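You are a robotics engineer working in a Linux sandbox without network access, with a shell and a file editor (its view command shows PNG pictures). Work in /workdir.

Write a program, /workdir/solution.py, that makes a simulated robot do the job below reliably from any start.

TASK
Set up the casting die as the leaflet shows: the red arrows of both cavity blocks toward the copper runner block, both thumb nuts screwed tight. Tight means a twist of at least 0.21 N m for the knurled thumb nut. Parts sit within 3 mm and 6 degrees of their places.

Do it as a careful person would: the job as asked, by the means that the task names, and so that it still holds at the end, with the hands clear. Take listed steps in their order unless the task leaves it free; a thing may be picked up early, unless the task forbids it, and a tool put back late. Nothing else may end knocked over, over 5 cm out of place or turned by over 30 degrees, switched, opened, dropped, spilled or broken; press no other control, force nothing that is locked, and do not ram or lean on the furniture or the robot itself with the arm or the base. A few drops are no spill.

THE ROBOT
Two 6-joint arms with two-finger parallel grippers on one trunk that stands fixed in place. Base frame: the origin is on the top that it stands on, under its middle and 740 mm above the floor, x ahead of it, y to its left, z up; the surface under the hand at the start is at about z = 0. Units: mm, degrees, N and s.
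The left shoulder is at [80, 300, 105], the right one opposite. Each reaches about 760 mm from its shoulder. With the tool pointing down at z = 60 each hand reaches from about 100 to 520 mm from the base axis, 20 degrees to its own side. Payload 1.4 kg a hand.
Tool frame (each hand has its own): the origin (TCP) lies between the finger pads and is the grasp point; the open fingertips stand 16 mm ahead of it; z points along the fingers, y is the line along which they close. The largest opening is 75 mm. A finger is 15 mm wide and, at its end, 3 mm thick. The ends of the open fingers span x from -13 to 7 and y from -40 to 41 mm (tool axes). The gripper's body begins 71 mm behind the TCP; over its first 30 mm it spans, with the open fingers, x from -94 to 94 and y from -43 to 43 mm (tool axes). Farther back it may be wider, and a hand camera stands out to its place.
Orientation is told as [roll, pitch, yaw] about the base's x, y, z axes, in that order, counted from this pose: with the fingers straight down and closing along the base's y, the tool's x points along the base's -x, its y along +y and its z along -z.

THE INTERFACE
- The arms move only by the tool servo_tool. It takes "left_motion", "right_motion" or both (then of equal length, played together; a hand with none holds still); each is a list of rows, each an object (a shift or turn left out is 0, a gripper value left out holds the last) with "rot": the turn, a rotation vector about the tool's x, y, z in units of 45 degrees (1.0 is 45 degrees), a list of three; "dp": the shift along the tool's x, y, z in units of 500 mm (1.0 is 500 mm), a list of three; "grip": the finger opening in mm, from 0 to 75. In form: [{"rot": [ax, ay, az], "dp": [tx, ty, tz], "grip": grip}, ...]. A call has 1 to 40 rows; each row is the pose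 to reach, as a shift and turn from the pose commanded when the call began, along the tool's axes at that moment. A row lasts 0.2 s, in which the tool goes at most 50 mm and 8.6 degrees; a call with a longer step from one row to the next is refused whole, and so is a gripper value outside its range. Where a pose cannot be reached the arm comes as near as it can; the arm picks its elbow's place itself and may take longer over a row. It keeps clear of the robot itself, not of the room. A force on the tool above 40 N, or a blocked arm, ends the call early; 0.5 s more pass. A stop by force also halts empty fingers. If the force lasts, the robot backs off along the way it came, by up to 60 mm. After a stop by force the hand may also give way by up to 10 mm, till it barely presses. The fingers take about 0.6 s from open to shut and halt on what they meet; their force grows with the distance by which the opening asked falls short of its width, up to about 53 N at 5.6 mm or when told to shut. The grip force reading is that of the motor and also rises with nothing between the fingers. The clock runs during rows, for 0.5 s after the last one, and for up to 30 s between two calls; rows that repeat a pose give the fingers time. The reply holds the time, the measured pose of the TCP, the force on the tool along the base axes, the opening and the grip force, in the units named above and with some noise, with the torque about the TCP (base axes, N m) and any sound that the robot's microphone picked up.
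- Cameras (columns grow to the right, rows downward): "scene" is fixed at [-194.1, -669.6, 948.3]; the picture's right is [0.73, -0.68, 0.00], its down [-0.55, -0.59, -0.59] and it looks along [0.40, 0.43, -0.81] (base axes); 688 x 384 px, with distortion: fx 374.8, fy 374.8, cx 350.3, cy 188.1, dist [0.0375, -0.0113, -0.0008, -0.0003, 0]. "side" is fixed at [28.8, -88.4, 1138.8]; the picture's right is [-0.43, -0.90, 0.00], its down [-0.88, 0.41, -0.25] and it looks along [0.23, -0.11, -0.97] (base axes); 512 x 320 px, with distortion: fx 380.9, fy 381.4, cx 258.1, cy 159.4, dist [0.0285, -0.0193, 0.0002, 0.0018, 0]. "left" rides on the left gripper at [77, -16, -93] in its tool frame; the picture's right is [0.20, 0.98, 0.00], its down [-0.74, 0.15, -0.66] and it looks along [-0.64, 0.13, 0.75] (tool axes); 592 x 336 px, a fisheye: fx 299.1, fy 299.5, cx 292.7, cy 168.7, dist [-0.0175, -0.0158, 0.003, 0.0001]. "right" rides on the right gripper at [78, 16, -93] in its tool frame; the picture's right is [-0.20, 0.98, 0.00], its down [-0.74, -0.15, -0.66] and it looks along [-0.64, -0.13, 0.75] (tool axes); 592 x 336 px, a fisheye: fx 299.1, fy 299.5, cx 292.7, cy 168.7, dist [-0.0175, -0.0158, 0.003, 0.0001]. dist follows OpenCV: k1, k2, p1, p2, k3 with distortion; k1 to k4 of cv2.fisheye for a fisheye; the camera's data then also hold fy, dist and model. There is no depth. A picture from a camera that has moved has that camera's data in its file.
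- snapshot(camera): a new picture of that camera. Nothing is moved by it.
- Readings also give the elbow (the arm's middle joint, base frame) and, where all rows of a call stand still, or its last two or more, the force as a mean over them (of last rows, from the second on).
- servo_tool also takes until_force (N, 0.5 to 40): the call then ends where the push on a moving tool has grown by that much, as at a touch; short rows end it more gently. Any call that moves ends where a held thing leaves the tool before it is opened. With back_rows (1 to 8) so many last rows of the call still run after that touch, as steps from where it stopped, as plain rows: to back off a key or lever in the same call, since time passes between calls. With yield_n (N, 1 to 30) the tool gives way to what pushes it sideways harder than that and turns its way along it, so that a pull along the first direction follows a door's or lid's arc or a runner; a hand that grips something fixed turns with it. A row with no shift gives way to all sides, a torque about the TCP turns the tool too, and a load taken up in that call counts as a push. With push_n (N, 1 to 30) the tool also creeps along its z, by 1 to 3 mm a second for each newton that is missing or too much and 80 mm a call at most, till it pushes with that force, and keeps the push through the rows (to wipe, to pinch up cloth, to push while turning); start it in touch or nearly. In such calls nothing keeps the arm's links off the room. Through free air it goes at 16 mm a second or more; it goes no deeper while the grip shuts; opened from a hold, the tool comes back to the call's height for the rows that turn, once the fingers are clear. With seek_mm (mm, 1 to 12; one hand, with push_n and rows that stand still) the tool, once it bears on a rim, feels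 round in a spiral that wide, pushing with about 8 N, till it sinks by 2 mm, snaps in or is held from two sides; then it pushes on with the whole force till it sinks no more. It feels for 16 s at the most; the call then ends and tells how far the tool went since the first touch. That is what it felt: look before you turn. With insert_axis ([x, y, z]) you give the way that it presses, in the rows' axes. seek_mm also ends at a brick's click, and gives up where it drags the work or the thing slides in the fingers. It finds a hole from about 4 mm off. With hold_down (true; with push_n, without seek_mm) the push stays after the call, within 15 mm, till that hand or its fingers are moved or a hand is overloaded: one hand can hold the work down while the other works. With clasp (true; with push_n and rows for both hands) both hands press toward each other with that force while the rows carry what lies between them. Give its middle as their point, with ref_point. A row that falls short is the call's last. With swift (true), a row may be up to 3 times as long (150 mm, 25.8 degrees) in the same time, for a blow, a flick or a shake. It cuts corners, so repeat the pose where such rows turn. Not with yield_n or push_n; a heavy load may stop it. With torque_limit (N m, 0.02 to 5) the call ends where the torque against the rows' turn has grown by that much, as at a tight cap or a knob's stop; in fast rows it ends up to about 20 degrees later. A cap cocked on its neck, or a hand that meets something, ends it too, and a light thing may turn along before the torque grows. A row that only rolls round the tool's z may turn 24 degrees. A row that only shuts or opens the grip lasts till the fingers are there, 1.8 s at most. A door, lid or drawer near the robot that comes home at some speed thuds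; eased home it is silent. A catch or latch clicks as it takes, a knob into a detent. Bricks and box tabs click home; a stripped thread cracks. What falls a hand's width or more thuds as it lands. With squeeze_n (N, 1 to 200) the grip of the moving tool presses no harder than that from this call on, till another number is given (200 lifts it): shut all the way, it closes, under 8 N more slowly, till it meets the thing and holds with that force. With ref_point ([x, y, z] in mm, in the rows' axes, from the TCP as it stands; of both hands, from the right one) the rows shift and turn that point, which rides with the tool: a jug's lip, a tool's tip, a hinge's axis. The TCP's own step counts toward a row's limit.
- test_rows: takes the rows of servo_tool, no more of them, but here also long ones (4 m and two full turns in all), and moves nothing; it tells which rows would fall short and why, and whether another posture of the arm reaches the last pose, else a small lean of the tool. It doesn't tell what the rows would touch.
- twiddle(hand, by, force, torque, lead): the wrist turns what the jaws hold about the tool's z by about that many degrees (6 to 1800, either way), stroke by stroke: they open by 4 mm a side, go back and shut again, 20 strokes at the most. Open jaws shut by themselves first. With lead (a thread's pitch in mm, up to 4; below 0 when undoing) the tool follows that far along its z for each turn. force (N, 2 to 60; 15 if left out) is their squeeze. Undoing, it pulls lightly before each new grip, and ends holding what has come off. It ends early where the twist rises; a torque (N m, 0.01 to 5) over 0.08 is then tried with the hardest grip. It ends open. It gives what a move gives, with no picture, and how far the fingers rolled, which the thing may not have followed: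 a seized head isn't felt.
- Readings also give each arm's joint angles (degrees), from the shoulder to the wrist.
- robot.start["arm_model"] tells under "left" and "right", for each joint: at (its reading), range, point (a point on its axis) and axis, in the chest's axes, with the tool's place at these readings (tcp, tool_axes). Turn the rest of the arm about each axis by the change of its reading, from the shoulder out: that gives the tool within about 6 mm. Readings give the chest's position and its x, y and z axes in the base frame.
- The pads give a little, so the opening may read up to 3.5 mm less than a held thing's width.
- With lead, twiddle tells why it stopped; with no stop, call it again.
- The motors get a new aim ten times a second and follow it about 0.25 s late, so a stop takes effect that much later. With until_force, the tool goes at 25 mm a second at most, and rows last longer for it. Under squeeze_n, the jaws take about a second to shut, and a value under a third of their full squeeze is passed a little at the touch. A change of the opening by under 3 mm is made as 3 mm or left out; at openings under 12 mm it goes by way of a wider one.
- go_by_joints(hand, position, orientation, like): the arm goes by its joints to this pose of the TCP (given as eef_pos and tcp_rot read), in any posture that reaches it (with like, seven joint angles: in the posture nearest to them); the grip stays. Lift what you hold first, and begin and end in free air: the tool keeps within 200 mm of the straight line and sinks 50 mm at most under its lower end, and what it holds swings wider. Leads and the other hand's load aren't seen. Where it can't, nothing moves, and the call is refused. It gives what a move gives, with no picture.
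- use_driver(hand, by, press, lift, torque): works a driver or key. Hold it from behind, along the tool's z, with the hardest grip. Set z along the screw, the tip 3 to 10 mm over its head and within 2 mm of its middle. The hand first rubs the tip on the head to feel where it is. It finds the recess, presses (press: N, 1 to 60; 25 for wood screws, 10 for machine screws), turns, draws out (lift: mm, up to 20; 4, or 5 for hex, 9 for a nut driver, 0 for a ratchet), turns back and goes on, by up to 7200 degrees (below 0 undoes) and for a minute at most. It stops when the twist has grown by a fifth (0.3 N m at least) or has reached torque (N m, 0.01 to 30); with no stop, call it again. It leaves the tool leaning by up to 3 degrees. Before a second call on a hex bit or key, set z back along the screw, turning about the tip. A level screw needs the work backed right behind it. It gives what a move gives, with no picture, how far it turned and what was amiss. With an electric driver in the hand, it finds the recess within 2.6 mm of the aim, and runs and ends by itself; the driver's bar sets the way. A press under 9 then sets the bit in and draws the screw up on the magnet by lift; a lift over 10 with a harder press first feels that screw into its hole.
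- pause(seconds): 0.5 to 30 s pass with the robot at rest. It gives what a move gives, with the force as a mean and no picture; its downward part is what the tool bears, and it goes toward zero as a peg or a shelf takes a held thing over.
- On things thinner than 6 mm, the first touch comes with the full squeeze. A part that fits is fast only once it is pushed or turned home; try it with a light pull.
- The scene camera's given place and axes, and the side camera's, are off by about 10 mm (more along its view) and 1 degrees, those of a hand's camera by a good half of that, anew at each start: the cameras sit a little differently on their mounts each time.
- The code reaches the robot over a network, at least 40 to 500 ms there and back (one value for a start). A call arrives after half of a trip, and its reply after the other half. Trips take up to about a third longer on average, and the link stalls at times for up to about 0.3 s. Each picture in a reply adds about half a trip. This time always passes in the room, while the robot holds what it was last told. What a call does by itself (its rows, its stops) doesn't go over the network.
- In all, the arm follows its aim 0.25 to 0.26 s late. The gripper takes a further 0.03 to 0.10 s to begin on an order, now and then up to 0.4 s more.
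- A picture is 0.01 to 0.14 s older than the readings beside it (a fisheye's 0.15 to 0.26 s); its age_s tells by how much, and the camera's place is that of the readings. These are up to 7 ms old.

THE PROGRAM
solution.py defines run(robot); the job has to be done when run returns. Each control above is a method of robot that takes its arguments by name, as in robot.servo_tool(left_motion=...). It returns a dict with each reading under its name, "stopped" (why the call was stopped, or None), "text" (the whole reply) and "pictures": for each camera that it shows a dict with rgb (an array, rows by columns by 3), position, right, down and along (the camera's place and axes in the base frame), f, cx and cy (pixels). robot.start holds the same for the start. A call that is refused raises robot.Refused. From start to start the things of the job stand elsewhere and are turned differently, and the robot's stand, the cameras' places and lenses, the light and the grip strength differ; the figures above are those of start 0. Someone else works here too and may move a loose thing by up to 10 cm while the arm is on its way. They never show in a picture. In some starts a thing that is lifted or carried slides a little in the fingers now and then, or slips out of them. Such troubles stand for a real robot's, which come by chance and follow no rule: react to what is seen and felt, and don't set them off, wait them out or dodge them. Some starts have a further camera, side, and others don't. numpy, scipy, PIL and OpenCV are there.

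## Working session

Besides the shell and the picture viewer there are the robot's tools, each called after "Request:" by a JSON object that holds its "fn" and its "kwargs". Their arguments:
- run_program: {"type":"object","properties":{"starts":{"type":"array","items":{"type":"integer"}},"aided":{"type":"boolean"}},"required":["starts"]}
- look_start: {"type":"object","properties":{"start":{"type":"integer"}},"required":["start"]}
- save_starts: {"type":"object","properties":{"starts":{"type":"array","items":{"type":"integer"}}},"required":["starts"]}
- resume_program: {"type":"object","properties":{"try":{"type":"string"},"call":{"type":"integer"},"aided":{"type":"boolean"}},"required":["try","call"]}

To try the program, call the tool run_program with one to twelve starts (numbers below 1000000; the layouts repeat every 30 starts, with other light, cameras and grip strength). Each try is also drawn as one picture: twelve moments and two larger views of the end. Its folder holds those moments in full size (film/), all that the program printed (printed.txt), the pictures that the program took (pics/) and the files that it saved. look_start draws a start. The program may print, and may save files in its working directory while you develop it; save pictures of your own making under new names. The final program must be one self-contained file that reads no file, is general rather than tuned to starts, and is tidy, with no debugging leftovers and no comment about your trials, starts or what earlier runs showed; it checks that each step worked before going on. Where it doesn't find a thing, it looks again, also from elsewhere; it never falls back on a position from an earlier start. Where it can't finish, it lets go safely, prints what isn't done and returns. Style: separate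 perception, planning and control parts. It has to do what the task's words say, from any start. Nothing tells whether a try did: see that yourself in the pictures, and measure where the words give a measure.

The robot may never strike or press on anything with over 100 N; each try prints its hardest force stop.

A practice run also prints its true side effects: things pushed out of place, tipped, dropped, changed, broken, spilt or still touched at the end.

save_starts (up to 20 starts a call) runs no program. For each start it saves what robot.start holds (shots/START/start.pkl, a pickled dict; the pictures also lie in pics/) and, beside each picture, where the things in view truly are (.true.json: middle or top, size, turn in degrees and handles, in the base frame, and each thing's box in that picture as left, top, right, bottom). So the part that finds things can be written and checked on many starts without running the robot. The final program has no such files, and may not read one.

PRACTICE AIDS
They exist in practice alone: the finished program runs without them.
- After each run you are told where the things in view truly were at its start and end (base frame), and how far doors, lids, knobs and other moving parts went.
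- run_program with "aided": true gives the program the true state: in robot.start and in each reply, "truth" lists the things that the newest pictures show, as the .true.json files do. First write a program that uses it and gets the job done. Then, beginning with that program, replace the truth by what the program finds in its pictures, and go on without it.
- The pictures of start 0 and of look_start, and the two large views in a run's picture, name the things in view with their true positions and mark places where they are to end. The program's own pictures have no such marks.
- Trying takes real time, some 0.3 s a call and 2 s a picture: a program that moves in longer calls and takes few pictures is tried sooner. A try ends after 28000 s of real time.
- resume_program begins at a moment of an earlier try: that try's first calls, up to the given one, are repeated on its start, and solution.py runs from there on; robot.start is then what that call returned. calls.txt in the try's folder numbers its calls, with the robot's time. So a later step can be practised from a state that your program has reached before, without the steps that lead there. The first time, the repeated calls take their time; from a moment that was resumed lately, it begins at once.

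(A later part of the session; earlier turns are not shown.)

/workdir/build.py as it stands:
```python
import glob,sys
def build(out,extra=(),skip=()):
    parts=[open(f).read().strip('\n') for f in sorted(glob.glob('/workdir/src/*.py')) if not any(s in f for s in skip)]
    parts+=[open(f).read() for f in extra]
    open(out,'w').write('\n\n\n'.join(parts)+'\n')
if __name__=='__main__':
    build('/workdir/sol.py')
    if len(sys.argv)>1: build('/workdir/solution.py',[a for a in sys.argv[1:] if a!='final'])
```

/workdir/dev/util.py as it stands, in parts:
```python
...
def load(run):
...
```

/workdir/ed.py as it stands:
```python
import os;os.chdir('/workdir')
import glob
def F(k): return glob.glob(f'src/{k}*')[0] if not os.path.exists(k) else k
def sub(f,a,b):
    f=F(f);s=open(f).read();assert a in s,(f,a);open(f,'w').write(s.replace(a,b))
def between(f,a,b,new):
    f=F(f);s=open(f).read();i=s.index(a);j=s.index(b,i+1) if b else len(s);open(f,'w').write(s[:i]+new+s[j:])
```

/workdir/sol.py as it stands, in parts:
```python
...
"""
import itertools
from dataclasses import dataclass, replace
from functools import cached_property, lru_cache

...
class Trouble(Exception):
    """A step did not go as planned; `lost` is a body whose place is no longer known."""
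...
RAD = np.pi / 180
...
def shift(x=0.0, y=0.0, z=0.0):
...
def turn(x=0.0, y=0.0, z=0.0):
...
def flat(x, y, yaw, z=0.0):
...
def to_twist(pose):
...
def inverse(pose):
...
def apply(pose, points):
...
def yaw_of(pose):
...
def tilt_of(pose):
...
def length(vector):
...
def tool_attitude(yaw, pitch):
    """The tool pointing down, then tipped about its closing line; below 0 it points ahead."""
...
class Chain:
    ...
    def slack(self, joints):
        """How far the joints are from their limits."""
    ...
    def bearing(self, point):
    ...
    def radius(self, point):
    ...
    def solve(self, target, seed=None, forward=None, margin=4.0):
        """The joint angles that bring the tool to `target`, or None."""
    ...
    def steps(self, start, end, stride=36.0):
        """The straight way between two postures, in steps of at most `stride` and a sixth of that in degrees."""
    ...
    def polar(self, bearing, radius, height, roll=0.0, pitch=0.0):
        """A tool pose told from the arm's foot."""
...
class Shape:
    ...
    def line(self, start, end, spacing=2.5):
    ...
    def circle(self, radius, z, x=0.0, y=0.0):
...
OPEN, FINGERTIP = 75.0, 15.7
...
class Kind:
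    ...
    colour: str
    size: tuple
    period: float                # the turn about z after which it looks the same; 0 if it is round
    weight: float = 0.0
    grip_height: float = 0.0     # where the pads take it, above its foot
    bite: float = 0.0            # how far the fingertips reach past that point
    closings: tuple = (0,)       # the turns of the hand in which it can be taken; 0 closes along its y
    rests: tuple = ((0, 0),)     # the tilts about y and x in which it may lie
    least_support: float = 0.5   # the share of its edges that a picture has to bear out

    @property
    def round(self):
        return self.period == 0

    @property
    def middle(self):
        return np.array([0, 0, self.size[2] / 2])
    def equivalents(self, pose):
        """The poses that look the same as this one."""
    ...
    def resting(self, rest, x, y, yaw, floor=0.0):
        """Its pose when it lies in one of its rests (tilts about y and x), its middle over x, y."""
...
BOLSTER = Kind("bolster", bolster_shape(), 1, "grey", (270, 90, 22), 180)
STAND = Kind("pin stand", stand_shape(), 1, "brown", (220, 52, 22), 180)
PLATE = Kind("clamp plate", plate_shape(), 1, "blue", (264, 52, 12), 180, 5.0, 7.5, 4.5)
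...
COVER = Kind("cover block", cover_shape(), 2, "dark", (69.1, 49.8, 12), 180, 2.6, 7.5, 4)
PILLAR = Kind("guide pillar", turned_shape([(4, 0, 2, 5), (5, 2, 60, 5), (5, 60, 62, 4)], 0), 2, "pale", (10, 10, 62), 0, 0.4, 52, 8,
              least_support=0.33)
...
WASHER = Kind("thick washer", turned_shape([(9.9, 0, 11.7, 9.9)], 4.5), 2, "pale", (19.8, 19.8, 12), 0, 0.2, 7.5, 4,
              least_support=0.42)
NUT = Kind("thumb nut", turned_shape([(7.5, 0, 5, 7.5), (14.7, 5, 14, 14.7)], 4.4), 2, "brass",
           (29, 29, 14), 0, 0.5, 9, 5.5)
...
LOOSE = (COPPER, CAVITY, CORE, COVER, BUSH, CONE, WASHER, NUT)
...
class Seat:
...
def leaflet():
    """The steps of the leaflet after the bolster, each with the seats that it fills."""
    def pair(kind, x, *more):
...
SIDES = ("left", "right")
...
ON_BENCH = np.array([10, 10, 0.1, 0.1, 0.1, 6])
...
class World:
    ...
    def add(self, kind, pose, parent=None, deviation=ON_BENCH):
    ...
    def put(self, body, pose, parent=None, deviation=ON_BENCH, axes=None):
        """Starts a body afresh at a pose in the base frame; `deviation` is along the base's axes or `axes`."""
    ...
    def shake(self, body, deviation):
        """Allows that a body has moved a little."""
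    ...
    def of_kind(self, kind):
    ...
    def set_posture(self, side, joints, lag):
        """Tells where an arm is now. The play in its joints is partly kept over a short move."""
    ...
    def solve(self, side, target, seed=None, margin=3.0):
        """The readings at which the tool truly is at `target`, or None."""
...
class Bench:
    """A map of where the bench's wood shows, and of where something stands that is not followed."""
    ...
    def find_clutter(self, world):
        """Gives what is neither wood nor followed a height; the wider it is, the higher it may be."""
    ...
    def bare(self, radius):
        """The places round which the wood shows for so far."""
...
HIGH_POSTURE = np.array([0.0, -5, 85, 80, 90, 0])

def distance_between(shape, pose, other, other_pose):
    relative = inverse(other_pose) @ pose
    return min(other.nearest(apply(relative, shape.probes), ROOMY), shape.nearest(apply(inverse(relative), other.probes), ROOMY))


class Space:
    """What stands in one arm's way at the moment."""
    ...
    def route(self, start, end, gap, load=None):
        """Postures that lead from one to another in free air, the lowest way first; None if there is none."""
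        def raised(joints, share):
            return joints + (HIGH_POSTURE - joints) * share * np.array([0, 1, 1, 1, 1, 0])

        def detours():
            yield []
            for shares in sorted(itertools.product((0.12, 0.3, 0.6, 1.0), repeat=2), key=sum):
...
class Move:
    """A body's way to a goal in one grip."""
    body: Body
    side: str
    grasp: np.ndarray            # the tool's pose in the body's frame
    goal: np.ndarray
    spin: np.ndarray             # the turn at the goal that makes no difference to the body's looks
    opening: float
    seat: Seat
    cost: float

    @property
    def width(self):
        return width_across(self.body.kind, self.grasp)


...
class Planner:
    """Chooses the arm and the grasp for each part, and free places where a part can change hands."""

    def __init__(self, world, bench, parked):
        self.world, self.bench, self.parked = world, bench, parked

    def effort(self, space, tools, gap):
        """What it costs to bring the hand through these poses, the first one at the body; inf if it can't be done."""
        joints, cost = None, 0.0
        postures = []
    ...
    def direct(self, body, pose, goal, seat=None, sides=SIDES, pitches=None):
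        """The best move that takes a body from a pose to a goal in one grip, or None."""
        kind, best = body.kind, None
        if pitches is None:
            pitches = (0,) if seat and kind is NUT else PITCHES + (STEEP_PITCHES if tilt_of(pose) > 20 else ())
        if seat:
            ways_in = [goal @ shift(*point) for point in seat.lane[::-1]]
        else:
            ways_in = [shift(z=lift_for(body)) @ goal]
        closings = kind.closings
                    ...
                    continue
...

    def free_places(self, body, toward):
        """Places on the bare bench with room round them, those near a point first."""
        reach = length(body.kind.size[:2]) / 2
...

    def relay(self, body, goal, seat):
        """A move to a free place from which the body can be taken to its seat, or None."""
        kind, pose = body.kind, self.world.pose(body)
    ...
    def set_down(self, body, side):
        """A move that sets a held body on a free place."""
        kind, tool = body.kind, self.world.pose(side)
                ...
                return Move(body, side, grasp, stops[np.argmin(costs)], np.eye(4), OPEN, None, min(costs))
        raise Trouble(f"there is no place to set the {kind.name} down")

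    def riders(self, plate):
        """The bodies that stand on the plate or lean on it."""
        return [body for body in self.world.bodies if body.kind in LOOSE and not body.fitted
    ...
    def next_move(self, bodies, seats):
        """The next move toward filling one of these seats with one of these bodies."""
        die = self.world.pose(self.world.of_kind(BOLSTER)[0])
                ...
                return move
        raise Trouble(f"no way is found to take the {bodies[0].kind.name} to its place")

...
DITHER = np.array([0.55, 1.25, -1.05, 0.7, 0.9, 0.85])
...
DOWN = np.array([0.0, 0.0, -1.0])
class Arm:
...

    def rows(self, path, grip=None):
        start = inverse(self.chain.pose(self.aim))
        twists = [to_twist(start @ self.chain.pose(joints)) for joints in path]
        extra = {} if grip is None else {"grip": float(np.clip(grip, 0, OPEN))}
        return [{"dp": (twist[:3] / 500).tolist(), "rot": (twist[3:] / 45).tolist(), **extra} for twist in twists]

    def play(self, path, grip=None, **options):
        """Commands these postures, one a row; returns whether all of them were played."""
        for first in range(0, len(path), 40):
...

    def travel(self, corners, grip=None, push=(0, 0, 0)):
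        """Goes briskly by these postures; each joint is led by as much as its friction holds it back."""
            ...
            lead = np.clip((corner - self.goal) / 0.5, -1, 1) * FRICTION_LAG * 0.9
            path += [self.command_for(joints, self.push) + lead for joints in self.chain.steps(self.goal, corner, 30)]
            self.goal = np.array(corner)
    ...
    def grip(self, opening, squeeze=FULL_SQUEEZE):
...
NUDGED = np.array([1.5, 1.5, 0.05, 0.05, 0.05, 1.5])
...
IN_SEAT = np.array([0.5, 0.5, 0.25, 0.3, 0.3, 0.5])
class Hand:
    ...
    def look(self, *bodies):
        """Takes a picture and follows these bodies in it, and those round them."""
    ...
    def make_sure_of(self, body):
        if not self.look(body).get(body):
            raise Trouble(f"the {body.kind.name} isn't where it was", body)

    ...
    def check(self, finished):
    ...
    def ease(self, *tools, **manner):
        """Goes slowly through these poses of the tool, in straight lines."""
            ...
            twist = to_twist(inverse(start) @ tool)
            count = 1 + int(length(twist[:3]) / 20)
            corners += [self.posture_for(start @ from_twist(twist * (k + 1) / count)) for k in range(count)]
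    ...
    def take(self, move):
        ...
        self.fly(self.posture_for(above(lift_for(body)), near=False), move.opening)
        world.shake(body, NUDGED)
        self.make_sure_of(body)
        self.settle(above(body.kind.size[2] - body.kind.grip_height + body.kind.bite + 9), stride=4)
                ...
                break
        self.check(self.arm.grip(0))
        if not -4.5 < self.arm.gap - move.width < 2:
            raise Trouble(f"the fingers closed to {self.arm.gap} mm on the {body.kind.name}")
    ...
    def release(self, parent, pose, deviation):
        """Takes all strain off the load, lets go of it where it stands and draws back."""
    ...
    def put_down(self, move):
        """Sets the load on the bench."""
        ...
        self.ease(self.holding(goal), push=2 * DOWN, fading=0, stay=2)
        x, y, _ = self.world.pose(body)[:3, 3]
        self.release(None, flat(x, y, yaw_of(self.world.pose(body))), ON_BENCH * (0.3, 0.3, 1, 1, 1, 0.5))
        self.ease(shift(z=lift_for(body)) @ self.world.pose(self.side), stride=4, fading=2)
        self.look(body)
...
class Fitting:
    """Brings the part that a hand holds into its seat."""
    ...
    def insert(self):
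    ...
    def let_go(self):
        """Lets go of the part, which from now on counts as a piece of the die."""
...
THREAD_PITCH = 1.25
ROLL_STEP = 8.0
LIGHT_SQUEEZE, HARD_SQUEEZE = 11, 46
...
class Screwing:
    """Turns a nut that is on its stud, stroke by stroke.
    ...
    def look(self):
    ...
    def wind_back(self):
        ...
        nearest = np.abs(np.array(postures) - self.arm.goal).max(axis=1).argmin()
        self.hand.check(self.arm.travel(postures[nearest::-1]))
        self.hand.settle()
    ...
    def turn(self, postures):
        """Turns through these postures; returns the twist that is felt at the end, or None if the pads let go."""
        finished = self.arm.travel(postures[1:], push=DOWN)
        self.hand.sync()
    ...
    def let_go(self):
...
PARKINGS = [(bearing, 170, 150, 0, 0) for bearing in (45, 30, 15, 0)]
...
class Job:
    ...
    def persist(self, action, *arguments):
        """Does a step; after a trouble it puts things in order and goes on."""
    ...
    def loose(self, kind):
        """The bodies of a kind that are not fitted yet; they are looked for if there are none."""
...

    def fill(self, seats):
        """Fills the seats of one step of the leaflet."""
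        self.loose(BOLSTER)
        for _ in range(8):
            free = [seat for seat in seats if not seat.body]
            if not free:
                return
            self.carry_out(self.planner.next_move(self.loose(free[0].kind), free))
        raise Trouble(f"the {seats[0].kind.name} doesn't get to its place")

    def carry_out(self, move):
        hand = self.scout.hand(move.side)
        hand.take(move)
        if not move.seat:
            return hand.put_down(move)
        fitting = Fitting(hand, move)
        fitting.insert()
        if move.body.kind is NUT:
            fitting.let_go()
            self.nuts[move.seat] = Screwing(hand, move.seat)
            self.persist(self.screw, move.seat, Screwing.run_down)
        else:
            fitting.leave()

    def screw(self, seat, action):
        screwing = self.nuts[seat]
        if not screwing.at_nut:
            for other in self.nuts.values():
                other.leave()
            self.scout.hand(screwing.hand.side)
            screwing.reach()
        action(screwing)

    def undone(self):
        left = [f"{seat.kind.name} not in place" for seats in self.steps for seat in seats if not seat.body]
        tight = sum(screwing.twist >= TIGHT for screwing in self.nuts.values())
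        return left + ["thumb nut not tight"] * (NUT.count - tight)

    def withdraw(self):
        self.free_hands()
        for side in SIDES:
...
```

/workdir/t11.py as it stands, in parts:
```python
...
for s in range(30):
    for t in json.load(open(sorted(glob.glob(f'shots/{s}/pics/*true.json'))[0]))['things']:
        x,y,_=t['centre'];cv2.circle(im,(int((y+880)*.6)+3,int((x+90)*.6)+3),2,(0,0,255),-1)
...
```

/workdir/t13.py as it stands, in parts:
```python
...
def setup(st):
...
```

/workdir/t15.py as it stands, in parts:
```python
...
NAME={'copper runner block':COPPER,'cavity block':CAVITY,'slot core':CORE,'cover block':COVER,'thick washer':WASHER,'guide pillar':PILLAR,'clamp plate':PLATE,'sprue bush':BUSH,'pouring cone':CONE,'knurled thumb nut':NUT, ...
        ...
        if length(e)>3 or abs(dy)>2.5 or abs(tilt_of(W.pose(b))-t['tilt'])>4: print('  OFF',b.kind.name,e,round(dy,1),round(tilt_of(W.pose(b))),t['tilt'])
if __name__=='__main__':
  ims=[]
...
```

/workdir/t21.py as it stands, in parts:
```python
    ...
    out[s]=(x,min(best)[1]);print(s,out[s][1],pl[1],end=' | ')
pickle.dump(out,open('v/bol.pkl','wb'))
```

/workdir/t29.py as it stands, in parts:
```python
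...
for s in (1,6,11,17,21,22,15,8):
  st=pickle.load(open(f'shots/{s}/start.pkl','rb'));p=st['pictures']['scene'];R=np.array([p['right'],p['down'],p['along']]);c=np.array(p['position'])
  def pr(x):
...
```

View /workdir/v/f.png

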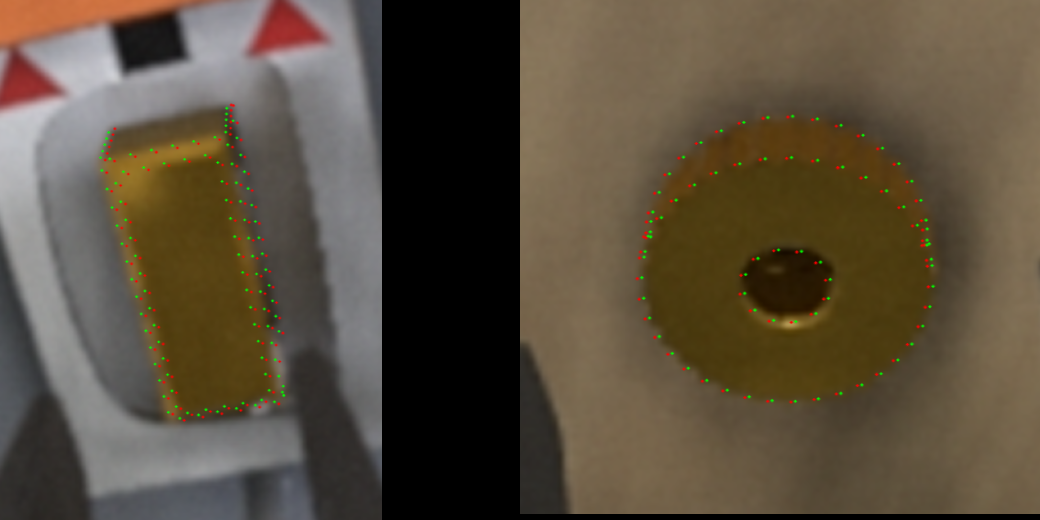

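```bash
cd /workdir && cat > src/52_planner.py <<'E'
# ======================================================================================
# Planning: grasps and moves
# ======================================================================================

PITCHES = (0, -10, 10, -20, 20, -30, 30, -37, 37)
STEEP_PITCHES = (-45, 45, -53, 53, -60, 60, -75, 75, -90, 90)


@dataclass
class Move:
    """A body's way to a goal in one grip."""
    body: Body
    side: str
    grasp: np.ndarray            # the tool's pose in the body's frame
    goal: np.ndarray
    spin: np.ndarray             # the turn at the goal that makes no difference to the body's looks
    opening: float
    seat: Seat
    cost: float = 0.0
    strain: float = 0.0          # the part of the cost that falls at the goal
    postures: tuple = ()         # the arm's, at both ends

    @property
    def width(self):
        return width_across(self.body.kind, self.grasp)


def width_across(kind, grasp):
    return float(np.abs(grasp[:2, 1]) @ kind.size[:2]) if not kind.round else kind.size[0]


def grasp_of(kind, closing, pitch):
    return shift(z=kind.grip_height) @ tool_attitude(closing, pitch) @ shift(z=kind.bite - FINGERTIP)


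def lift_for(body):
    return 42.0 if body.kind is PILLAR else 32.0


def cheapest(moves):
    return min(filter(None, moves), key=lambda move: move.cost, default=None)


class Planner:
    """Chooses the arm and the grasp for each part, and free places where a part can change hands."""

    def __init__(self, world, bench, parked):
        self.world, self.bench, self.parked = world, bench, parked
        self.notes = {side: [] for side in SIDES}

    def note(self, side, joints, cost):
        """Keeps what has been learnt about a posture, as a further cost."""
        self.notes[side].append((joints, cost))

    def noted(self, side, joints):
        return [cost for other, cost in self.notes[side] if np.abs(other - joints).max() < 3.5]

    def effort(self, space, tools, gap):
        """What it costs to bring the hand through these poses, or inf, and the posture at the first one."""
        postures = []
        for tool in tools:
            postures.append(self.world.solve(space.side, tool, postures[-1] if postures else None, margin=4.5))
            if postures[-1] is None:
                return np.inf, None
        cramp = 0.0
        for joints in (postures[0], postures[-1]):
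            room, below = space.room(joints, gap)
            if min(room, below) < 1.5:
                return np.inf, None
            cramp = max(cramp, 12 / room + max(0, 5 - below) / 2 + max(0, 12 - space.chain.slack(joints)) ** 2 / 30)
        joints, tool = postures[0], tools[0]
        reach = space.chain.radius(tool[:3, 3]) / 200 + max(0, 72 - joints[2]) / 12 + max(0, joints[2] - 125) / 8
        slant = (180 - tilt_of(tool)) / 24 + abs(tool[2, 1]) * 30 + abs(joints[5]) / 200
        return cramp + reach + slant + sum(self.noted(space.side, joints)), joints

    def best_turn(self, space, kind, poses, grasp, gap):
        """Of the grasps that look alike, the cheapest for a body that goes through these poses: cost, posture, grasp."""
        grasps = [spin @ grasp for spin in kind.equivalents(np.eye(4))]
        options = [(*self.effort(space, [pose @ grasp for pose in poses], gap), grasp) for grasp in grasps
                   if abs((poses[0] @ grasp)[2, 1]) < 0.2 and (poses[0] @ grasp)[2, 2] < -0.6]
        return min(options, key=lambda option: option[0], default=(np.inf, None, None))

    def direct(self, body, pose, goal, seat=None, pitches=PITCHES):
        """The best move that takes a body from a pose to a goal in one grip, or None."""
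        kind, best, lift = body.kind, None, shift(z=lift_for(body))
        if max(tilt_of(pose), tilt_of(goal)) > 20:
            pitches = PITCHES + STEEP_PITCHES
        elif seat and kind is NUT:
            pitches = (0,)
        way_in = [goal] + ([goal @ shift(*point) for point in seat.lane[::-1]] if seat else [lift @ goal])
        closings = kind.closings
        if not seat and not kind.round and kind.size[0] < OPEN - 5:
            closings = np.arange(0, kind.period, 90)
        for side in sorted(SIDES, key=lambda side: self.world.chains[side].radius(pose[:3, 3])):
            space = Space(self.world, self.bench, side, body, self.parked)
            for spare, pitch, closing in itertools.product((20, 11), pitches, closings):
                cost = (spare < 20) + 3 * (closing not in kind.closings)
                slant = sum(abs(abs(pitch) - tilt_of(end)) for end in (pose, goal)) / 24
                bound = best.cost if best else np.inf
                if cost + slant + 3 > bound:
                    continue
                grasp = grasp_of(kind, closing, pitch)
                width = width_across(kind, grasp)
                opening = min(width + spare, OPEN)
                taking, start, take = self.best_turn(space, kind, [pose, lift @ pose], grasp, opening)
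                if cost + taking + 1.5 < bound:
                    strain, end, leave = self.best_turn(space, kind, way_in, grasp, width + 10)
                    if cost + taking + strain < bound:
                        best = Move(body, side, take, goal, leave @ inverse(take), opening, seat, cost + taking + strain,
                                    strain, (start, end))
        return best

    def free_places(self, body, toward, count=14):
        """Places on the bare bench with room round them, those near a point first."""
        reach = length(body.kind.size[:2]) / 2
        places = self.bench.bare(reach + 15)[:, :2]
        others = np.vstack([apply(self.world.pose(other), other.kind.shape.probes)
                            for other in self.world.bodies if other is not body] + [self.world.trunk.probes])
        places = places[places[:, 0] > 60]
        room = cdist(places, others[:, :2]).min(axis=1) - reach
        places, room = places[room > 18], room[room > 18]
        chosen = []
        for index in np.argsort(np.linalg.norm(places - toward[:2], axis=1) - 4 * np.minimum(room, 45)):
            if len(chosen) < count and all(length(places[index] - other) > 45 for other in chosen):
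                chosen.append(places[index])
        return chosen

    def relay(self, body, goal, seat, most_strain):
        """A move to a free place from which the body can be taken to its seat, or None."""
        kind, pose = body.kind, self.world.pose(body)
        for place in self.free_places(body, np.array([230.0, (pose[1, 3] + 2 * goal[1, 3]) / 3])):
            moves = []
            for yaw in [0] if kind.round else np.arange(0, kind.period, 45):
                first = self.direct(body, pose, flat(*place, yaw))
                second = first and self.direct(body, first.goal, goal, seat, PITCHES[:3])
                if second and second.strain < most_strain:
                    moves.append(replace(first, cost=first.cost + second.cost))
            if moves:
                return cheapest(moves)
        return None

    def aside(self, body):
        """A move that stands a body upright on a free place near it, or None."""
        pose = self.world.pose(body)
        for place in self.free_places(body, np.array([280.0, pose[1, 3]]), 8):
            move = self.direct(body, pose, flat(*place, yaw_of(pose)))
            if move and move.strain < 9:
                return move
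        return None

    def half_up(self, body):
        """A move that lays a toppled body aslant, turned so that it can be stood up from there; or None."""
        kind, pose = body.kind, self.world.pose(body)
        for place in self.free_places(body, np.array([280.0, pose[1, 3]]), 8):
            moves = []
            for yaw in range(0, 360, 45):
                first = self.direct(body, pose, kind.resting(kind.rests[-1], *place, yaw))
                second = first and self.direct(body, first.goal, flat(*place, 0))
                if second:
                    moves.append(replace(first, cost=first.cost + second.cost))
            if moves:
                return cheapest(moves)
        return None

    def set_down(self, body, side):
        """A move that sets a held body on a free place."""
        kind, tool = body.kind, self.world.pose(side)
        grasp = inverse(self.world.pose(body)) @ tool
        space, lift = Space(self.world, self.bench, side, body, self.parked), shift(z=lift_for(body))
        for rest in kind.rests:
            for place in self.free_places(body, tool[:3, 3], 40):
                stops = [kind.resting(rest, *place, yaw) for yaw in range(0, 360, 30)]
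                spins = kind.equivalents(np.eye(4)) if any(rest) else [np.eye(4)]
                options = [(self.effort(space, [stop @ spin @ grasp, lift @ stop @ spin @ grasp], width_across(kind, grasp) + 10)[0],
                            stop, spin) for stop in stops for spin in spins if abs((stop @ spin @ grasp)[2, 1]) < 0.3]
                cost, stop, spin = min(options, key=lambda option: option[0], default=(np.inf, None, None))
                if cost < 12:
                    return Move(body, side, grasp, stop, spin, OPEN, None)
        raise Trouble(f"there is no place to set the {kind.name} down")

    def riders(self, plate):
        """The bodies that stand on the plate or lean on it."""
        return [body for body in self.world.bodies if body.kind in LOOSE and not body.fitted
                and distance_between(body.kind.shape, self.world.pose(body), PLATE.shape, self.world.pose(plate)) < 2.5
                and apply(self.world.pose(body), body.kind.middle)[2] > body.kind.size[2] / 2 + 4]

    def toward(self, body, goal, seat, direct):
        """The next move of a body toward a seat: the direct one, unless the arm would work under needless strain."""
        if tilt_of(self.world.pose(body)) > 20:
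            return self.aside(body) or self.half_up(body)
        if body.kind is PLATE and self.riders(body):
            return self.aside(self.riders(body)[0])
        if body.kind is PILLAR:
            seated = (self.direct(other, self.world.pose(other), goal, seat) for other in self.world.of_kind(PILLAR) if other.fitted)
            return direct or cheapest(seated) or self.relay(body, goal, seat, np.inf)
        easiest = direct and self.direct(body, goal, goal, seat)
        if direct and (not easiest or direct.strain < easiest.strain + 3):
            return direct
        return self.relay(body, goal, seat, direct.strain - 2 if direct else np.inf) or direct

    def next_move(self, bodies, seats):
        """The next move toward filling one of these seats with one of these bodies."""
        goals = {seat: self.world.pose(self.world.of_kind(BOLSTER)[0]) @ seat.pose for seat in seats}
        direct = {(body, seat): tilt_of(self.world.pose(body)) < 20 and self.direct(body, self.world.pose(body), goals[seat], seat)
                  for body, seat in itertools.product(bodies, seats)}

        def cost(pair):
            return direct[pair].cost if direct[pair] else 22 + length((self.world.pose(pair[0]) - goals[pair[1]])[:3, 3]) / 100

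        pairs = min((list(zip(bodies, order)) for order in itertools.permutations(seats, len(bodies))),
                    key=lambda pairs: sum(map(cost, pairs)))
        for body, seat in sorted(direct, key=lambda pair: (pair not in pairs, cost(pair))):
            move = self.toward(body, goals[seat], seat, direct[body, seat])
            if move:
                return move
        raise Trouble(f"no way is found to take the {bodies[0].kind.name} to its place")
E
python3 - <<'E'
from ed import *
sub('24',"least_support: float = 0.5 ","least_support: float = 0.4 ")
sub('24',"least_support=0.42","least_support=0.37")
sub('00',"import itertools\n","import itertools\nimport re\n")
sub('60','''    def play(self''','''    def hampering(self, joints, gap):
        """The robot keeps clear of itself. The cost of that at a posture: 0, some if it cuts the tremor, or inf."""
        if joints[2] < 122 and length(self.chain.pose(joints)[:2, 3]) > 170:
            return 0.0
        high = raised(joints, 1)
        path = [*np.linspace(self.aim, high, 12)[1:], *np.linspace(high, joints, 10)[1:], joints + 2.3 * DITHER, joints - 2.3 * DITHER]
        text = self.robot.test_rows(**{f"{self.side}_motion": self.rows(path, gap)})["text"]
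        short = [int(row) for rows in re.findall(r"short: row ([\\d, ]+)", text) for row in re.findall(r"\\d+", rows)]
        return np.inf if len(path) - 2 in short else 4.0 * (max(short, default=0) > len(path) - 2)

    def play(self''')
between('60','    def rows(self','        extra =','''    def rows(self, path, grip=None):
        start, twists = inverse(self.chain.pose(self.aim)), [np.zeros(6)]
        for joints in path:
            twist = to_twist(start @ self.chain.pose(joints))
            if length(twist[3:] - twists[-1][3:]) > 180:
                twist[3:] *= 1 - 360 / length(twist[3:])
            twists.append(twist)
''')
sub('60','**extra} for twist in twists]','**extra} for twist in twists[1:]]')
sub('60','def travel(self, corners, grip=None, push=(0, 0, 0)):','def travel(self, corners, grip=None, push=(0, 0, 0), stride=30):')
sub('60','self.chain.steps(self.goal, corner, 30)]','self.chain.steps(self.goal, corner, stride)]')
sub('50','''        def raised(joints, share):
            return joints + (HIGH_POSTURE - joints) * share * np.array([0, 1, 1, 1, 1, 0])

''','')
sub('50','def distance_between','''def raised(joints, share):
    return joints + (HIGH_POSTURE - joints) * share * np.array([0, 1, 1, 1, 1, 0])


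def distance_between''')
sub('62','count = 1 + int(length(twist[:3]) / 20)','count = 1 + int(max(length(twist[:3]) / 15, length(twist[3:]) / 2.5))')
sub('62','''        self.check(self.arm.grip(0))
        if not -4.5''','''        if np.any(np.abs(miss[:3]) > (3.5, 4.5, 3.5)):
            raise Trouble(f"the {self.side} hand doesn't get to the {body.kind.name}")
        self.check(self.arm.grip(0))
        if not -4.5''')
between('62','        x, y, _ = self.world.pose(body)','        self.ease(shift(z=lift_for','''        off = (self.world.pose(body) - goal)[:2, 3]
        self.release(None, shift(*off) @ move.goal, ON_BENCH * (0.3, 0.3, 1, 1, 1, 0.5))
''')
sub('66','ROLL_STEP = 8.0','ROLL_STEP = 7.0')
sub('66','self.arm.travel(postures[nearest::-1])','self.arm.travel(postures[nearest::-1], stride=6.1 * ROLL_STEP)')
sub('66','self.arm.travel(postures[1:], push=DOWN)','self.arm.travel(postures[1:], push=DOWN, stride=6.1 * ROLL_STEP)')
between('70','    def fill(self','    def screw(self','''    def fill(self, seats):
        """Fills the seats of one step of the leaflet."""
        self.loose(BOLSTER)
        for _ in range(8):
            free = [seat for seat in seats if not seat.body]
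            if not free:
                return
            move = self.plan(self.loose(free[0].kind), free)
            try:
                self.carry_out(move, seats)
            except Trouble as trouble:
                for joints in move.postures if not trouble.lost else ():
                    self.planner.note(move.side, joints, 2.0)
                raise
        raise Trouble(f"the {seats[0].kind.name} doesn't get to its place")

    def plan(self, bodies, seats):
        """The next move that the robot's own guard lets pass."""
        for _ in range(60):
            move, hampered = self.planner.next_move(bodies, seats), False
            for joints in move.postures:
                if not self.planner.noted(move.side, joints):
                    cost = self.scout.hand(move.side).arm.hampering(joints, move.opening)
                    self.planner.note(move.side, joints, cost)
                    hampered |= cost > 0
            if not hampered:
                return move
        raise Trouble(f"the arms can't get at the {bodies[0].kind.name}")

    def carry_out(self, move, seats):
        hand = self.scout.hand(move.side)
        hand.take(move)
        for seat in seats:
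            if seat.body is move.body:
                seat.body, move.body.fitted = None, False
        if not move.seat:
            return hand.put_down(move)
        fitting = Fitting(hand, move)
        fitting.insert()
        if move.body.kind is NUT:
            fitting.let_go()
            self.nuts[move.seat] = Screwing(hand, move.seat)
            self.persist(self.screw, move.seat, Screwing.run_down)
        else:
            fitting.leave()

''')
sub('62','''        if not self.look(body).get(body):
            raise''','''        if not self.look(body).get(body) and not body.fitted:
            raise''')
sub('62','        world.shake(body, NUDGED)\n','        world.shake(body, IN_SEAT if body.fitted else NUDGED)\n')
E
python3 build.py; cat > t20.py <<'E'
from t15 import *
def fake(s):
    st=pickle.load(open(f'shots/{s}/start.pkl','rb'));arms,W=setup(st)
    T={}
    for f in sorted(glob.glob(f'shots/{s}/pics/*true.json')):
        for t in json.load(open(f))['things']: T[(t['name'],tuple(t['centre']))]=t
    for t in T.values():
        k=NAME[t['name']];pose=shift(*t['centre'])@turn(z=t['yaw'])@turn(y=t['tilt'] if t['tilt']>10 else 0)@shift(*-k.middle)
        if k is BOLSTER: pose[2,3]=0
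        if k is STAND: pose[2,3]=0
        W.add(k,pose)
    if not W.of_kind(BOLSTER): W.add(BOLSTER,flat(*pickle.load(open('v/bol.pkl','rb'))[s],-90))
    if not W.of_kind(STAND) and len(W.of_kind(PILLAR))==2:
        a,b=sorted((W.pose(x)[:3,3] for x in W.of_kind(PILLAR)),key=lambda p:p[0]);d=(b-a)/length(b-a)
        W.add(STAND,flat(*(a+85*d)[:2],np.arctan2(d[1],d[0])/RAD))
    bo=W.pose(W.of_kind(BOLSTER)[0])[:3,3]
    B=Bench();d=B.cells-bo;B.wood=(abs(d[...,1])<700)&(d[...,0]<435)&(d[...,0]>-395);B.other=~B.wood
    leaf=(abs(d[...,1])<200)&(d[...,0]>225);B.wood&=~leaf;B.other|=leaf;B.top=B.wood;B.find_clutter(W);B.ahead=bo[0]+435;B.left=bo[1]+700;B.right=bo[1]-700
    parked={}
    for a in arms.values(): W.set_posture(a.side,a.chain.solve(a.chain.polar(0,170,150)),np.zeros(6))
    for s_,a in arms.items():
        ps=[a.chain.solve(a.chain.polar(v[0]*(1 if s_=='left' else -1),170,150)) for v in PARKINGS];sp=Space(W,B,s_)
        parked[s_]=max(ps,key=lambda j:sp.room(j,OPEN)[0])
    for s_ in SIDES: W.set_posture(s_,parked[s_],np.zeros(6))
    return arms,W,B,parked
if __name__=='__main__':
  for s in map(int,sys.argv[1:]):
    arms,W,B,parked=fake(s);P=Planner(W,B,parked);out=[];t=time.time()
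    for seats in leaflet():
        for i in range(7):
            free=[x for x in seats if not x.body];bodies=[b for b in W.of_kind(seats[0].kind) if not b.fitted]
            if not free or not bodies: break
            t1=time.time()
            try: m=P.next_move(bodies,free)
            except Trouble: out.append('FAIL '+seats[0].kind.name);break
            t1=time.time()-t1
            sp=Space(W,B,m.side,m.body,parked);pose=W.pose(m.body)
            q0=W.solve(m.side,shift(z=lift_for(m.body))@pose@m.grasp)
            q1=W.solve(m.side,(m.goal@shift(*m.seat.lane[0]) if m.seat else shift(z=lift_for(m.body))@m.goal)@m.spin@m.grasp)
            r=sp.route(q0,q1,m.width,(m.body.kind.shape,inverse(m.grasp))) if q0 is not None and q1 is not None else None
            r0=Space(W,B,m.side,None,parked).route(parked[m.side],q0,m.opening) if q0 is not None else None
            pitch=180-tilt_of(m.grasp)
            if r is None or r0 is None or not m.seat or pitch>25 or m.cost>13 or m.body.fitted: out.append(f"{m.body.kind.name.split()[-1][:3] if 'block' not in m.body.kind.name else m.body.kind.name[:3]}:{m.side[0]}p{pitch:.0f}c{m.cost:.0f}s{m.strain:.0f}"+('' if m.seat else 'R')+('T' if m.body.fitted else '')+('NOROUTE' if r is None else '')+('NOGO' if r0 is None else '')+(f'({t1:.0f}s)' if t1>6 else ''))
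            W.put(m.body,m.goal)
            for x in seats:
                if x.body is m.body: x.body=None
            if m.seat: m.seat.body=m.body;m.body.fitted=True
        else: out.append('LOOP')
    print(s,W.pose(W.of_kind(BOLSTER)[0])[:2,3],round(time.time()-t),' '.join(out),flush=True)
E
(OMP_NUM_THREADS=1 python3 t20.py $(seq 0 2 29) > v/a.txt 2>&1 &  OMP_NUM_THREADS=1 python3 t20.py $(seq 1 2 29) > v/b.txt 2>&1; wait); cat v/a.txt v/b.txt | sort -n
```

```text
Still running in the background as job /tmp/bash_jobs.1000/fff5d8e14174 (pid 6187).
```

```bash
cd /workdir && cat v/a.txt v/b.txt | sort -n
```

```text
0 [ 285. -150.] 41 cop:lp0c10s3R cav:lp20c15s3R
1 [285. -70.] 41 cov:rp20c14s7
2 [ 285. -160.] 45 cop:lp10c11s3R cav:lp0c12s2R nut:lp0c12s3R
3 [ 285. -170.] 40 cor:rp0c15s7 cor:lp20c17s3R bus:rp90c26s5R bus:rp45c11s5R
4 [ 285. -160.] 47 cav:rp20c17s4R cav:lp30c17s5R con:rp0c5s2R
5 [ 285. -260.] 51 cop:lp0c10s2R bus:rp20c17s3R(7s)
6 [285.  70.] 65 cav:lp10c14s3R cor:lp20c19s5R pil:rp37c10s6 con:rp0c5s2R
7 [285. 240.] 82 cov:rp0c13s3R bus:rp0c14s4R(9s) was:lp37c23s5R(11s)
8 [285. 240.] 78 cav:rp20c15s4R bus:lp45c8s4R was:rp0c15s3R(10s) nut:rp0c12s3R
9 [285. 160.] 71 cor:rp0c16s2R cov:rp10c18s4R pil:lp37c12s5 bus:rp10c13s3R(7s) con:lp30c8s4
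10 [ 185. -160.] 49 cop:lp0c10s2R cor:lp30c22s4R cov:rp30c11s5NOGO nut:rp37c17s6RNOROUTENOGO
11 [285.  40.] 49 pil:rp30c10s6
12 [285.  50.] 59 cav:lp30c14s3R cor:rp20c18s3R cor:rp20c20s4R pil:rp30c10s7
13 [285. 150.] 64 pil:lp37c12s5 bus:rp0c12s2R(8s) con:rp30c9s5
14 [ 285. -260.] 58 cav:lp0c14s3R FAIL cover block FAIL sprue bush
15 [ 285. -160.] 41 cav:rp10c15s8 cor:lp0c14s2R cov:rp10c19s3R nut:lp0c13s3R
16 [ 285. -250.] 59 cor:lp10c16s3R cor:rp20c16s4R was:lp10c21s8R(10s)
17 [ 285. -160.] 45 cor:lp0c15s2R cov:lp0c13s3R
18 [ 285. -240.] 61 cor:lp0c15s3R cov:lp0c13s3R FAIL cover block bus:rp0c8s5R was:rp10c15s6(10s) was:rp37c22s5R(6s)
19 [285.  30.] 51 cor:lp0c14s2R cov:rp20c21s4R pil:rp30c9s6
21 [285.  40.] 44 pil:rp30c10s6
```

```bash
cd /workdir && cat v/a.txt v/b.txt | sort -n | tail -10; cat > t35.py <<'E'
from t20 import *
def top(W,B,name):
    im=np.full((700,1500,3),255,np.uint8);px=lambda p:(int(750-p[1]*.85),int(600-p[0]*.85))
    for c in B.cells[B.heights>0]: cv2.circle(im,px(c),2,(200,200,200),-1)
    for p in W.trunk.pieces: cv2.polylines(im,[cv2.convexHull(np.array([px(q) for q in p]))],1,(0,0,0))
    for b in W.bodies:
        cv2.polylines(im,[cv2.convexHull(np.array([px(q) for q in apply(W.pose(b),b.kind.shape.corners)]))],1,(200,0,0));p=W.pose(b)
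        cv2.putText(im,b.kind.name.replace(' block','').split()[-1][:4]+('' if tilt_of(p)<10 else '*'),px(p[:3,3]),0,.45,(0,0,200))
        if tilt_of(p)>10: cv2.line(im,px(p[:3,3]),px(apply(p,(0,0,50))),(0,150,0))
    cv2.putText(im,name,(10,30),0,1,(0,0,0));return im[100:]
if __name__=='__main__':
    ims=[]
    for s in map(int,sys.argv[1:]):
        arms,W,B,parked=fake(s);ims.append(top(W,B,str(s)))
    cv2.imwrite('v/f.png',cv2.resize(np.vstack(ims),None,fx=.8,fy=.8,interpolation=cv2.INTER_AREA))
E
python3 t35.py 14 18 10
```

```text
20 [285. 240.] 60 cov:rp10c20s5R pil:lp37c10s5 nut:lp20c16s4R
21 [285.  40.] 44 pil:rp30c10s6
22 [285. 150.] 60 cav:rp0c13s2R cor:rp20c17s3R pil:lp0c5s3T bus:lp10c15s7(7s) con:rp30c9s5
23 [235. -10.] 68 cor:lp30c22s5RNOROUTENOGO FAIL thick washer
24 [285. -50.] 45 
25 [285. 290.] 50 pil:rp37c10s6 con:lp0c4s2R
26 [285. -70.] 43 cav:rp0c16s5 cav:lp20c16s3R cor:lp0c13s8 con:rp20c13s3 FAIL thick washer
27 [285.  70.] 48 cav:rp0c14s3R pil:rp37c10s6
28 [285. 240.] 61 cor:rp0c15s3R cov:rp10c21s5R pil:lp30c10s5 nut:rp0c13s3R
29 [285. 170.] 62 pil:lp0c5s2T con:lp0c4s2R bus:rp0c12s2R nut:rp0c13s3R
```

View /workdir/v/f.png

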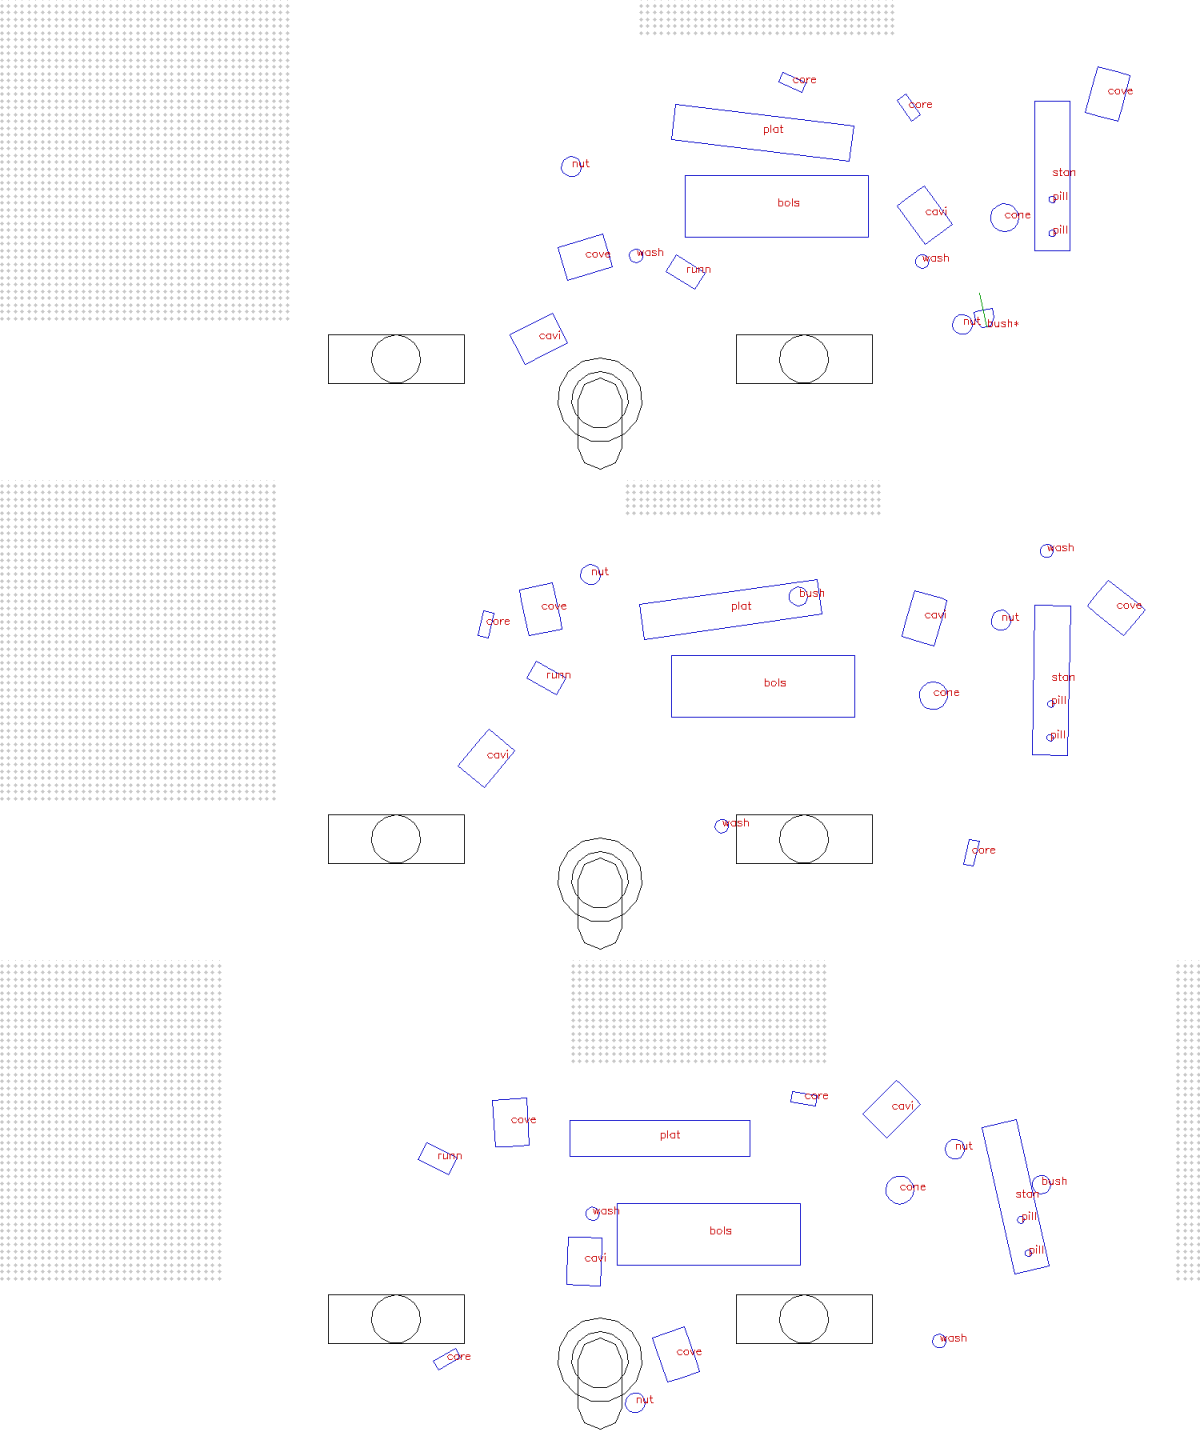

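```bash
cd /workdir && cat > t36.py <<'E'
from t20 import *
for s,k in ((14,COVER),(18,COVER),(23,WASHER),(26,WASHER)):
    arms,W,B,parked=fake(s);P=Planner(W,B,parked)
    b=max(W.of_kind(k),key=lambda b:min(c.radius(W.pose(b)[:3,3]) for c in W.chains.values()));pose=W.pose(b)
    side=min(SIDES,key=lambda x:W.chains[x].radius(pose[:3,3]));c=W.chains[side];sp=Space(W,B,side,b,parked)
    print(s,pose[:3,3],'yaw',round(yaw_of(pose)),'r',round(c.radius(pose[:3,3])),'bearing',round(c.bearing(pose[:3,3])),W.pose(W.of_kind(BOLSTER)[0])[:2,3])
    for cl in ((0,90,180,270) if k is COVER else (c.bearing(pose[:3,3])-yaw_of(pose)+a for a in (0,30,-30))):
        for pitch in (-10,-20,-30,-37,-42,-46):
            g=grasp_of(k,cl,pitch);q=W.solve(side,pose@g,margin=-5);q2=W.solve(side,shift(z=32)@pose@g,margin=-5)
            if q is not None: print('  ',round(cl),pitch,q.round(0),np.round(sp.room(q,60 if k is COVER else 32),1),q2 is not None and round(q2[2]))
E
python3 t36.py; python3 - <<'E'
from dev.replay import *
r,job=at('028_start5',56);c=job.world.chains['right']
for q3 in (2,10,20,30,40):
    best=0
    for q2 in np.arange(30,118,.5):
        for q4 in np.arange(-88,88,1):
            T=c.pose(np.array([0,q2,q3,q4,90,0]))
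            if abs(T[2,3]-20)<3 and abs(tilt_of(T)-180)<1.5: best=max(best,c.radius(T[:3,3]))
    print(q3,best)
E
```

```text
14 [ 450. -747.    0.] yaw 165 r 593 bearing -49 [ 285. -260.]
   90 -46 [-40.  67.  31.  58. 131.  56.] [-0.6 -5.5] False
   180 -37 [-53.  58.  46.  45.  68. -32.] [-7.4  0.3] 37
   180 -42 [-54.  53.  58.  33.  65. -31.] [-12.5   0. ] 52
   180 -46 [-55.  50.  66.  25.  62. -30.] [-18.1  -5.5] 61
18 [ 400. -759.    0.] yaw 51 r 571 bearing -53 [ 285. -240.]
   270 -30 [-55.  54.  52.  44.  82. -14.] [6.9 0.7] 44
   270 -37 [-56.  46.  69.  28.  80. -13.] [-7.4  0.3] 64
   270 -42 [-56.  42.  78.  18.  79. -13.] [-12.8   0. ] 74
   270 -46 [-56.  40.  85.  10.  78. -12.] [-18.4  -5.5] 81
23 [ 524. -247.    0.] yaw 25 r 467 bearing 7 [235. -10.]
   -18 -10 [ 7. 47. 60. 62. 90. -0.] [25.   2.4] 53
   -18 -20 [ 7. 36. 81. 43. 90. -0.] [25.   1.4] 75
   -18 -30 [ 7. 28. 97. 25. 90. -0.] [15.   0.7] 92
   -18 -37 [  7.  23. 107.  12.  90.  -0.] [5.3 0.3] 103
   -18 -42 [  7.  20. 113.   3.  90.  -0.] [-3.  0.] 110
   -18 -46 [  7.  19. 118.  -4.  90.  -0.] [-10.2  -5.5] 115
   12 -10 [  7.  47.  60.  63.  85. -29.] [25.   2.4] 53
   12 -20 [  5.  37.  78.  47.  80. -30.] [25.   1.4] 73
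   12 -30 [  3.  30.  92.  31.  74. -30.] [25.   0.7] 88
   12 -37 [  1.  26. 101.  20.  70. -29.] [19.9  0.3] 97
   12 -42 [  0.  24. 107.  12.  67. -29.] [10.8  0. ] 103
   12 -46 [ -1.  22. 112.   6.  64. -28.] [ 2.2 -5.5] 108
   -48 -10 [ 6. 47. 60. 63. 95. 29.] [25.   2.4] 53
   -48 -20 [  8.  37.  78.  47. 100.  30.] [25.   1.4] 73
   -48 -30 [ 10.  30.  92.  31. 106.  30.] [11.6  0.7] 88
   -48 -37 [ 12.  26. 101.  20. 110.  29.] [8.3 0.3] 97
   -48 -42 [ 13.  24. 107.  12. 113.  29.] [5. 0.] 103
   -48 -46 [ 14.  22. 112.   6. 116.  28.] [ 1.9 -5.5] 108
26 [ 380. -520.    0.] yaw 45 r 388 bearing -35 [285. -70.]
   -80 -10 [-35.  28.  92.  49.  90.   0.] [-10.7   2.4] 87
   -80 -20 [-35.  20. 106.  34.  90.   0.] [-10.8   1.4] 101
   -80 -30 [-35.  12. 119.  19.  90.   0.] [-22.3   0.7] 114
   -80 -37 [-35.   8. 127.   8.  90.   0.] [-33.8   0.3] 123
   -80 -42 [-35.   5. 133.  -1.  90.   0.] [-34.2   0. ] 129
   -80 -46 [-35.   4. 137.  -8.  90.   0.] [-34.2  -5.5] 133
   -50 -10 [-34.  28.  92.  51.  85. -29.] [-9.2  2.4] 87
   -50 -20 [-36.  21. 104.  38.  80. -30.] [-7.9  1.4] 99
   -50 -30 [-39.  14. 115.  25.  74. -30.] [-9.3  0.7] 110
   -50 -37 [-41.  11. 122.  15.  69. -30.] [-10.7   0.3] 118
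   -50 -42 [-42.   9. 127.   8.  66. -30.] [-10.3   0. ] 123
   -50 -46 [-44.   8. 131.   2.  63. -29.] [-9.5 -5.5] 127
   -110 -10 [-35.  28.  92.  51.  95.  29.] [-10.7   2.4] 87
   -110 -20 [-33.  21. 104.  38. 100.  30.] [-10.8   1.4] 99
   -110 -30 [-30.  14. 115.  25. 106.  31.] [-10.8   0.7] 110
   -110 -37 [-28.  11. 122.  15. 111.  30.] [-14.9   0.3] 118
   -110 -42 [-27.   9. 127.   8. 114.  30.] [-19.   0.] 123
   -110 -46 [-25.   8. 131.   2. 117.  29.] [-26.8  -5.5] 127Traceback (most recent call last):
  File "<stdin>", line 2, in <module>
  File "/workdir/dev/replay.py", line 21, in at
    r=Fake(run);G['_R'][0]=r;job=G['restore'](f'{r.dir}/ck_{ck}.pkl');r.i=r.base-r.first;return r,job
                                 ~~~~~~~~~~~~^^^^^^^^^^^^^^^^^^^^^^^^
  File "sol", line 2495, in restore
FileNotFoundError: [Errno 2] No such file or directory: '/workdir/runs/028_start5/ck_56.pkl'
```

```bash
cd /workdir && python3 - <<'E'
import cv2,numpy as np
from tools_montage import montage
import glob
ims=[cv2.imread(f) for s in (23,26,14,10) for f in sorted(glob.glob(f'shots/{s}/pics/*scene.png'))]
cv2.imwrite('v/f.png',np.vstack([np.hstack(ims[:2]),np.hstack(ims[2:])]))
E
```

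```text
(no output)
```

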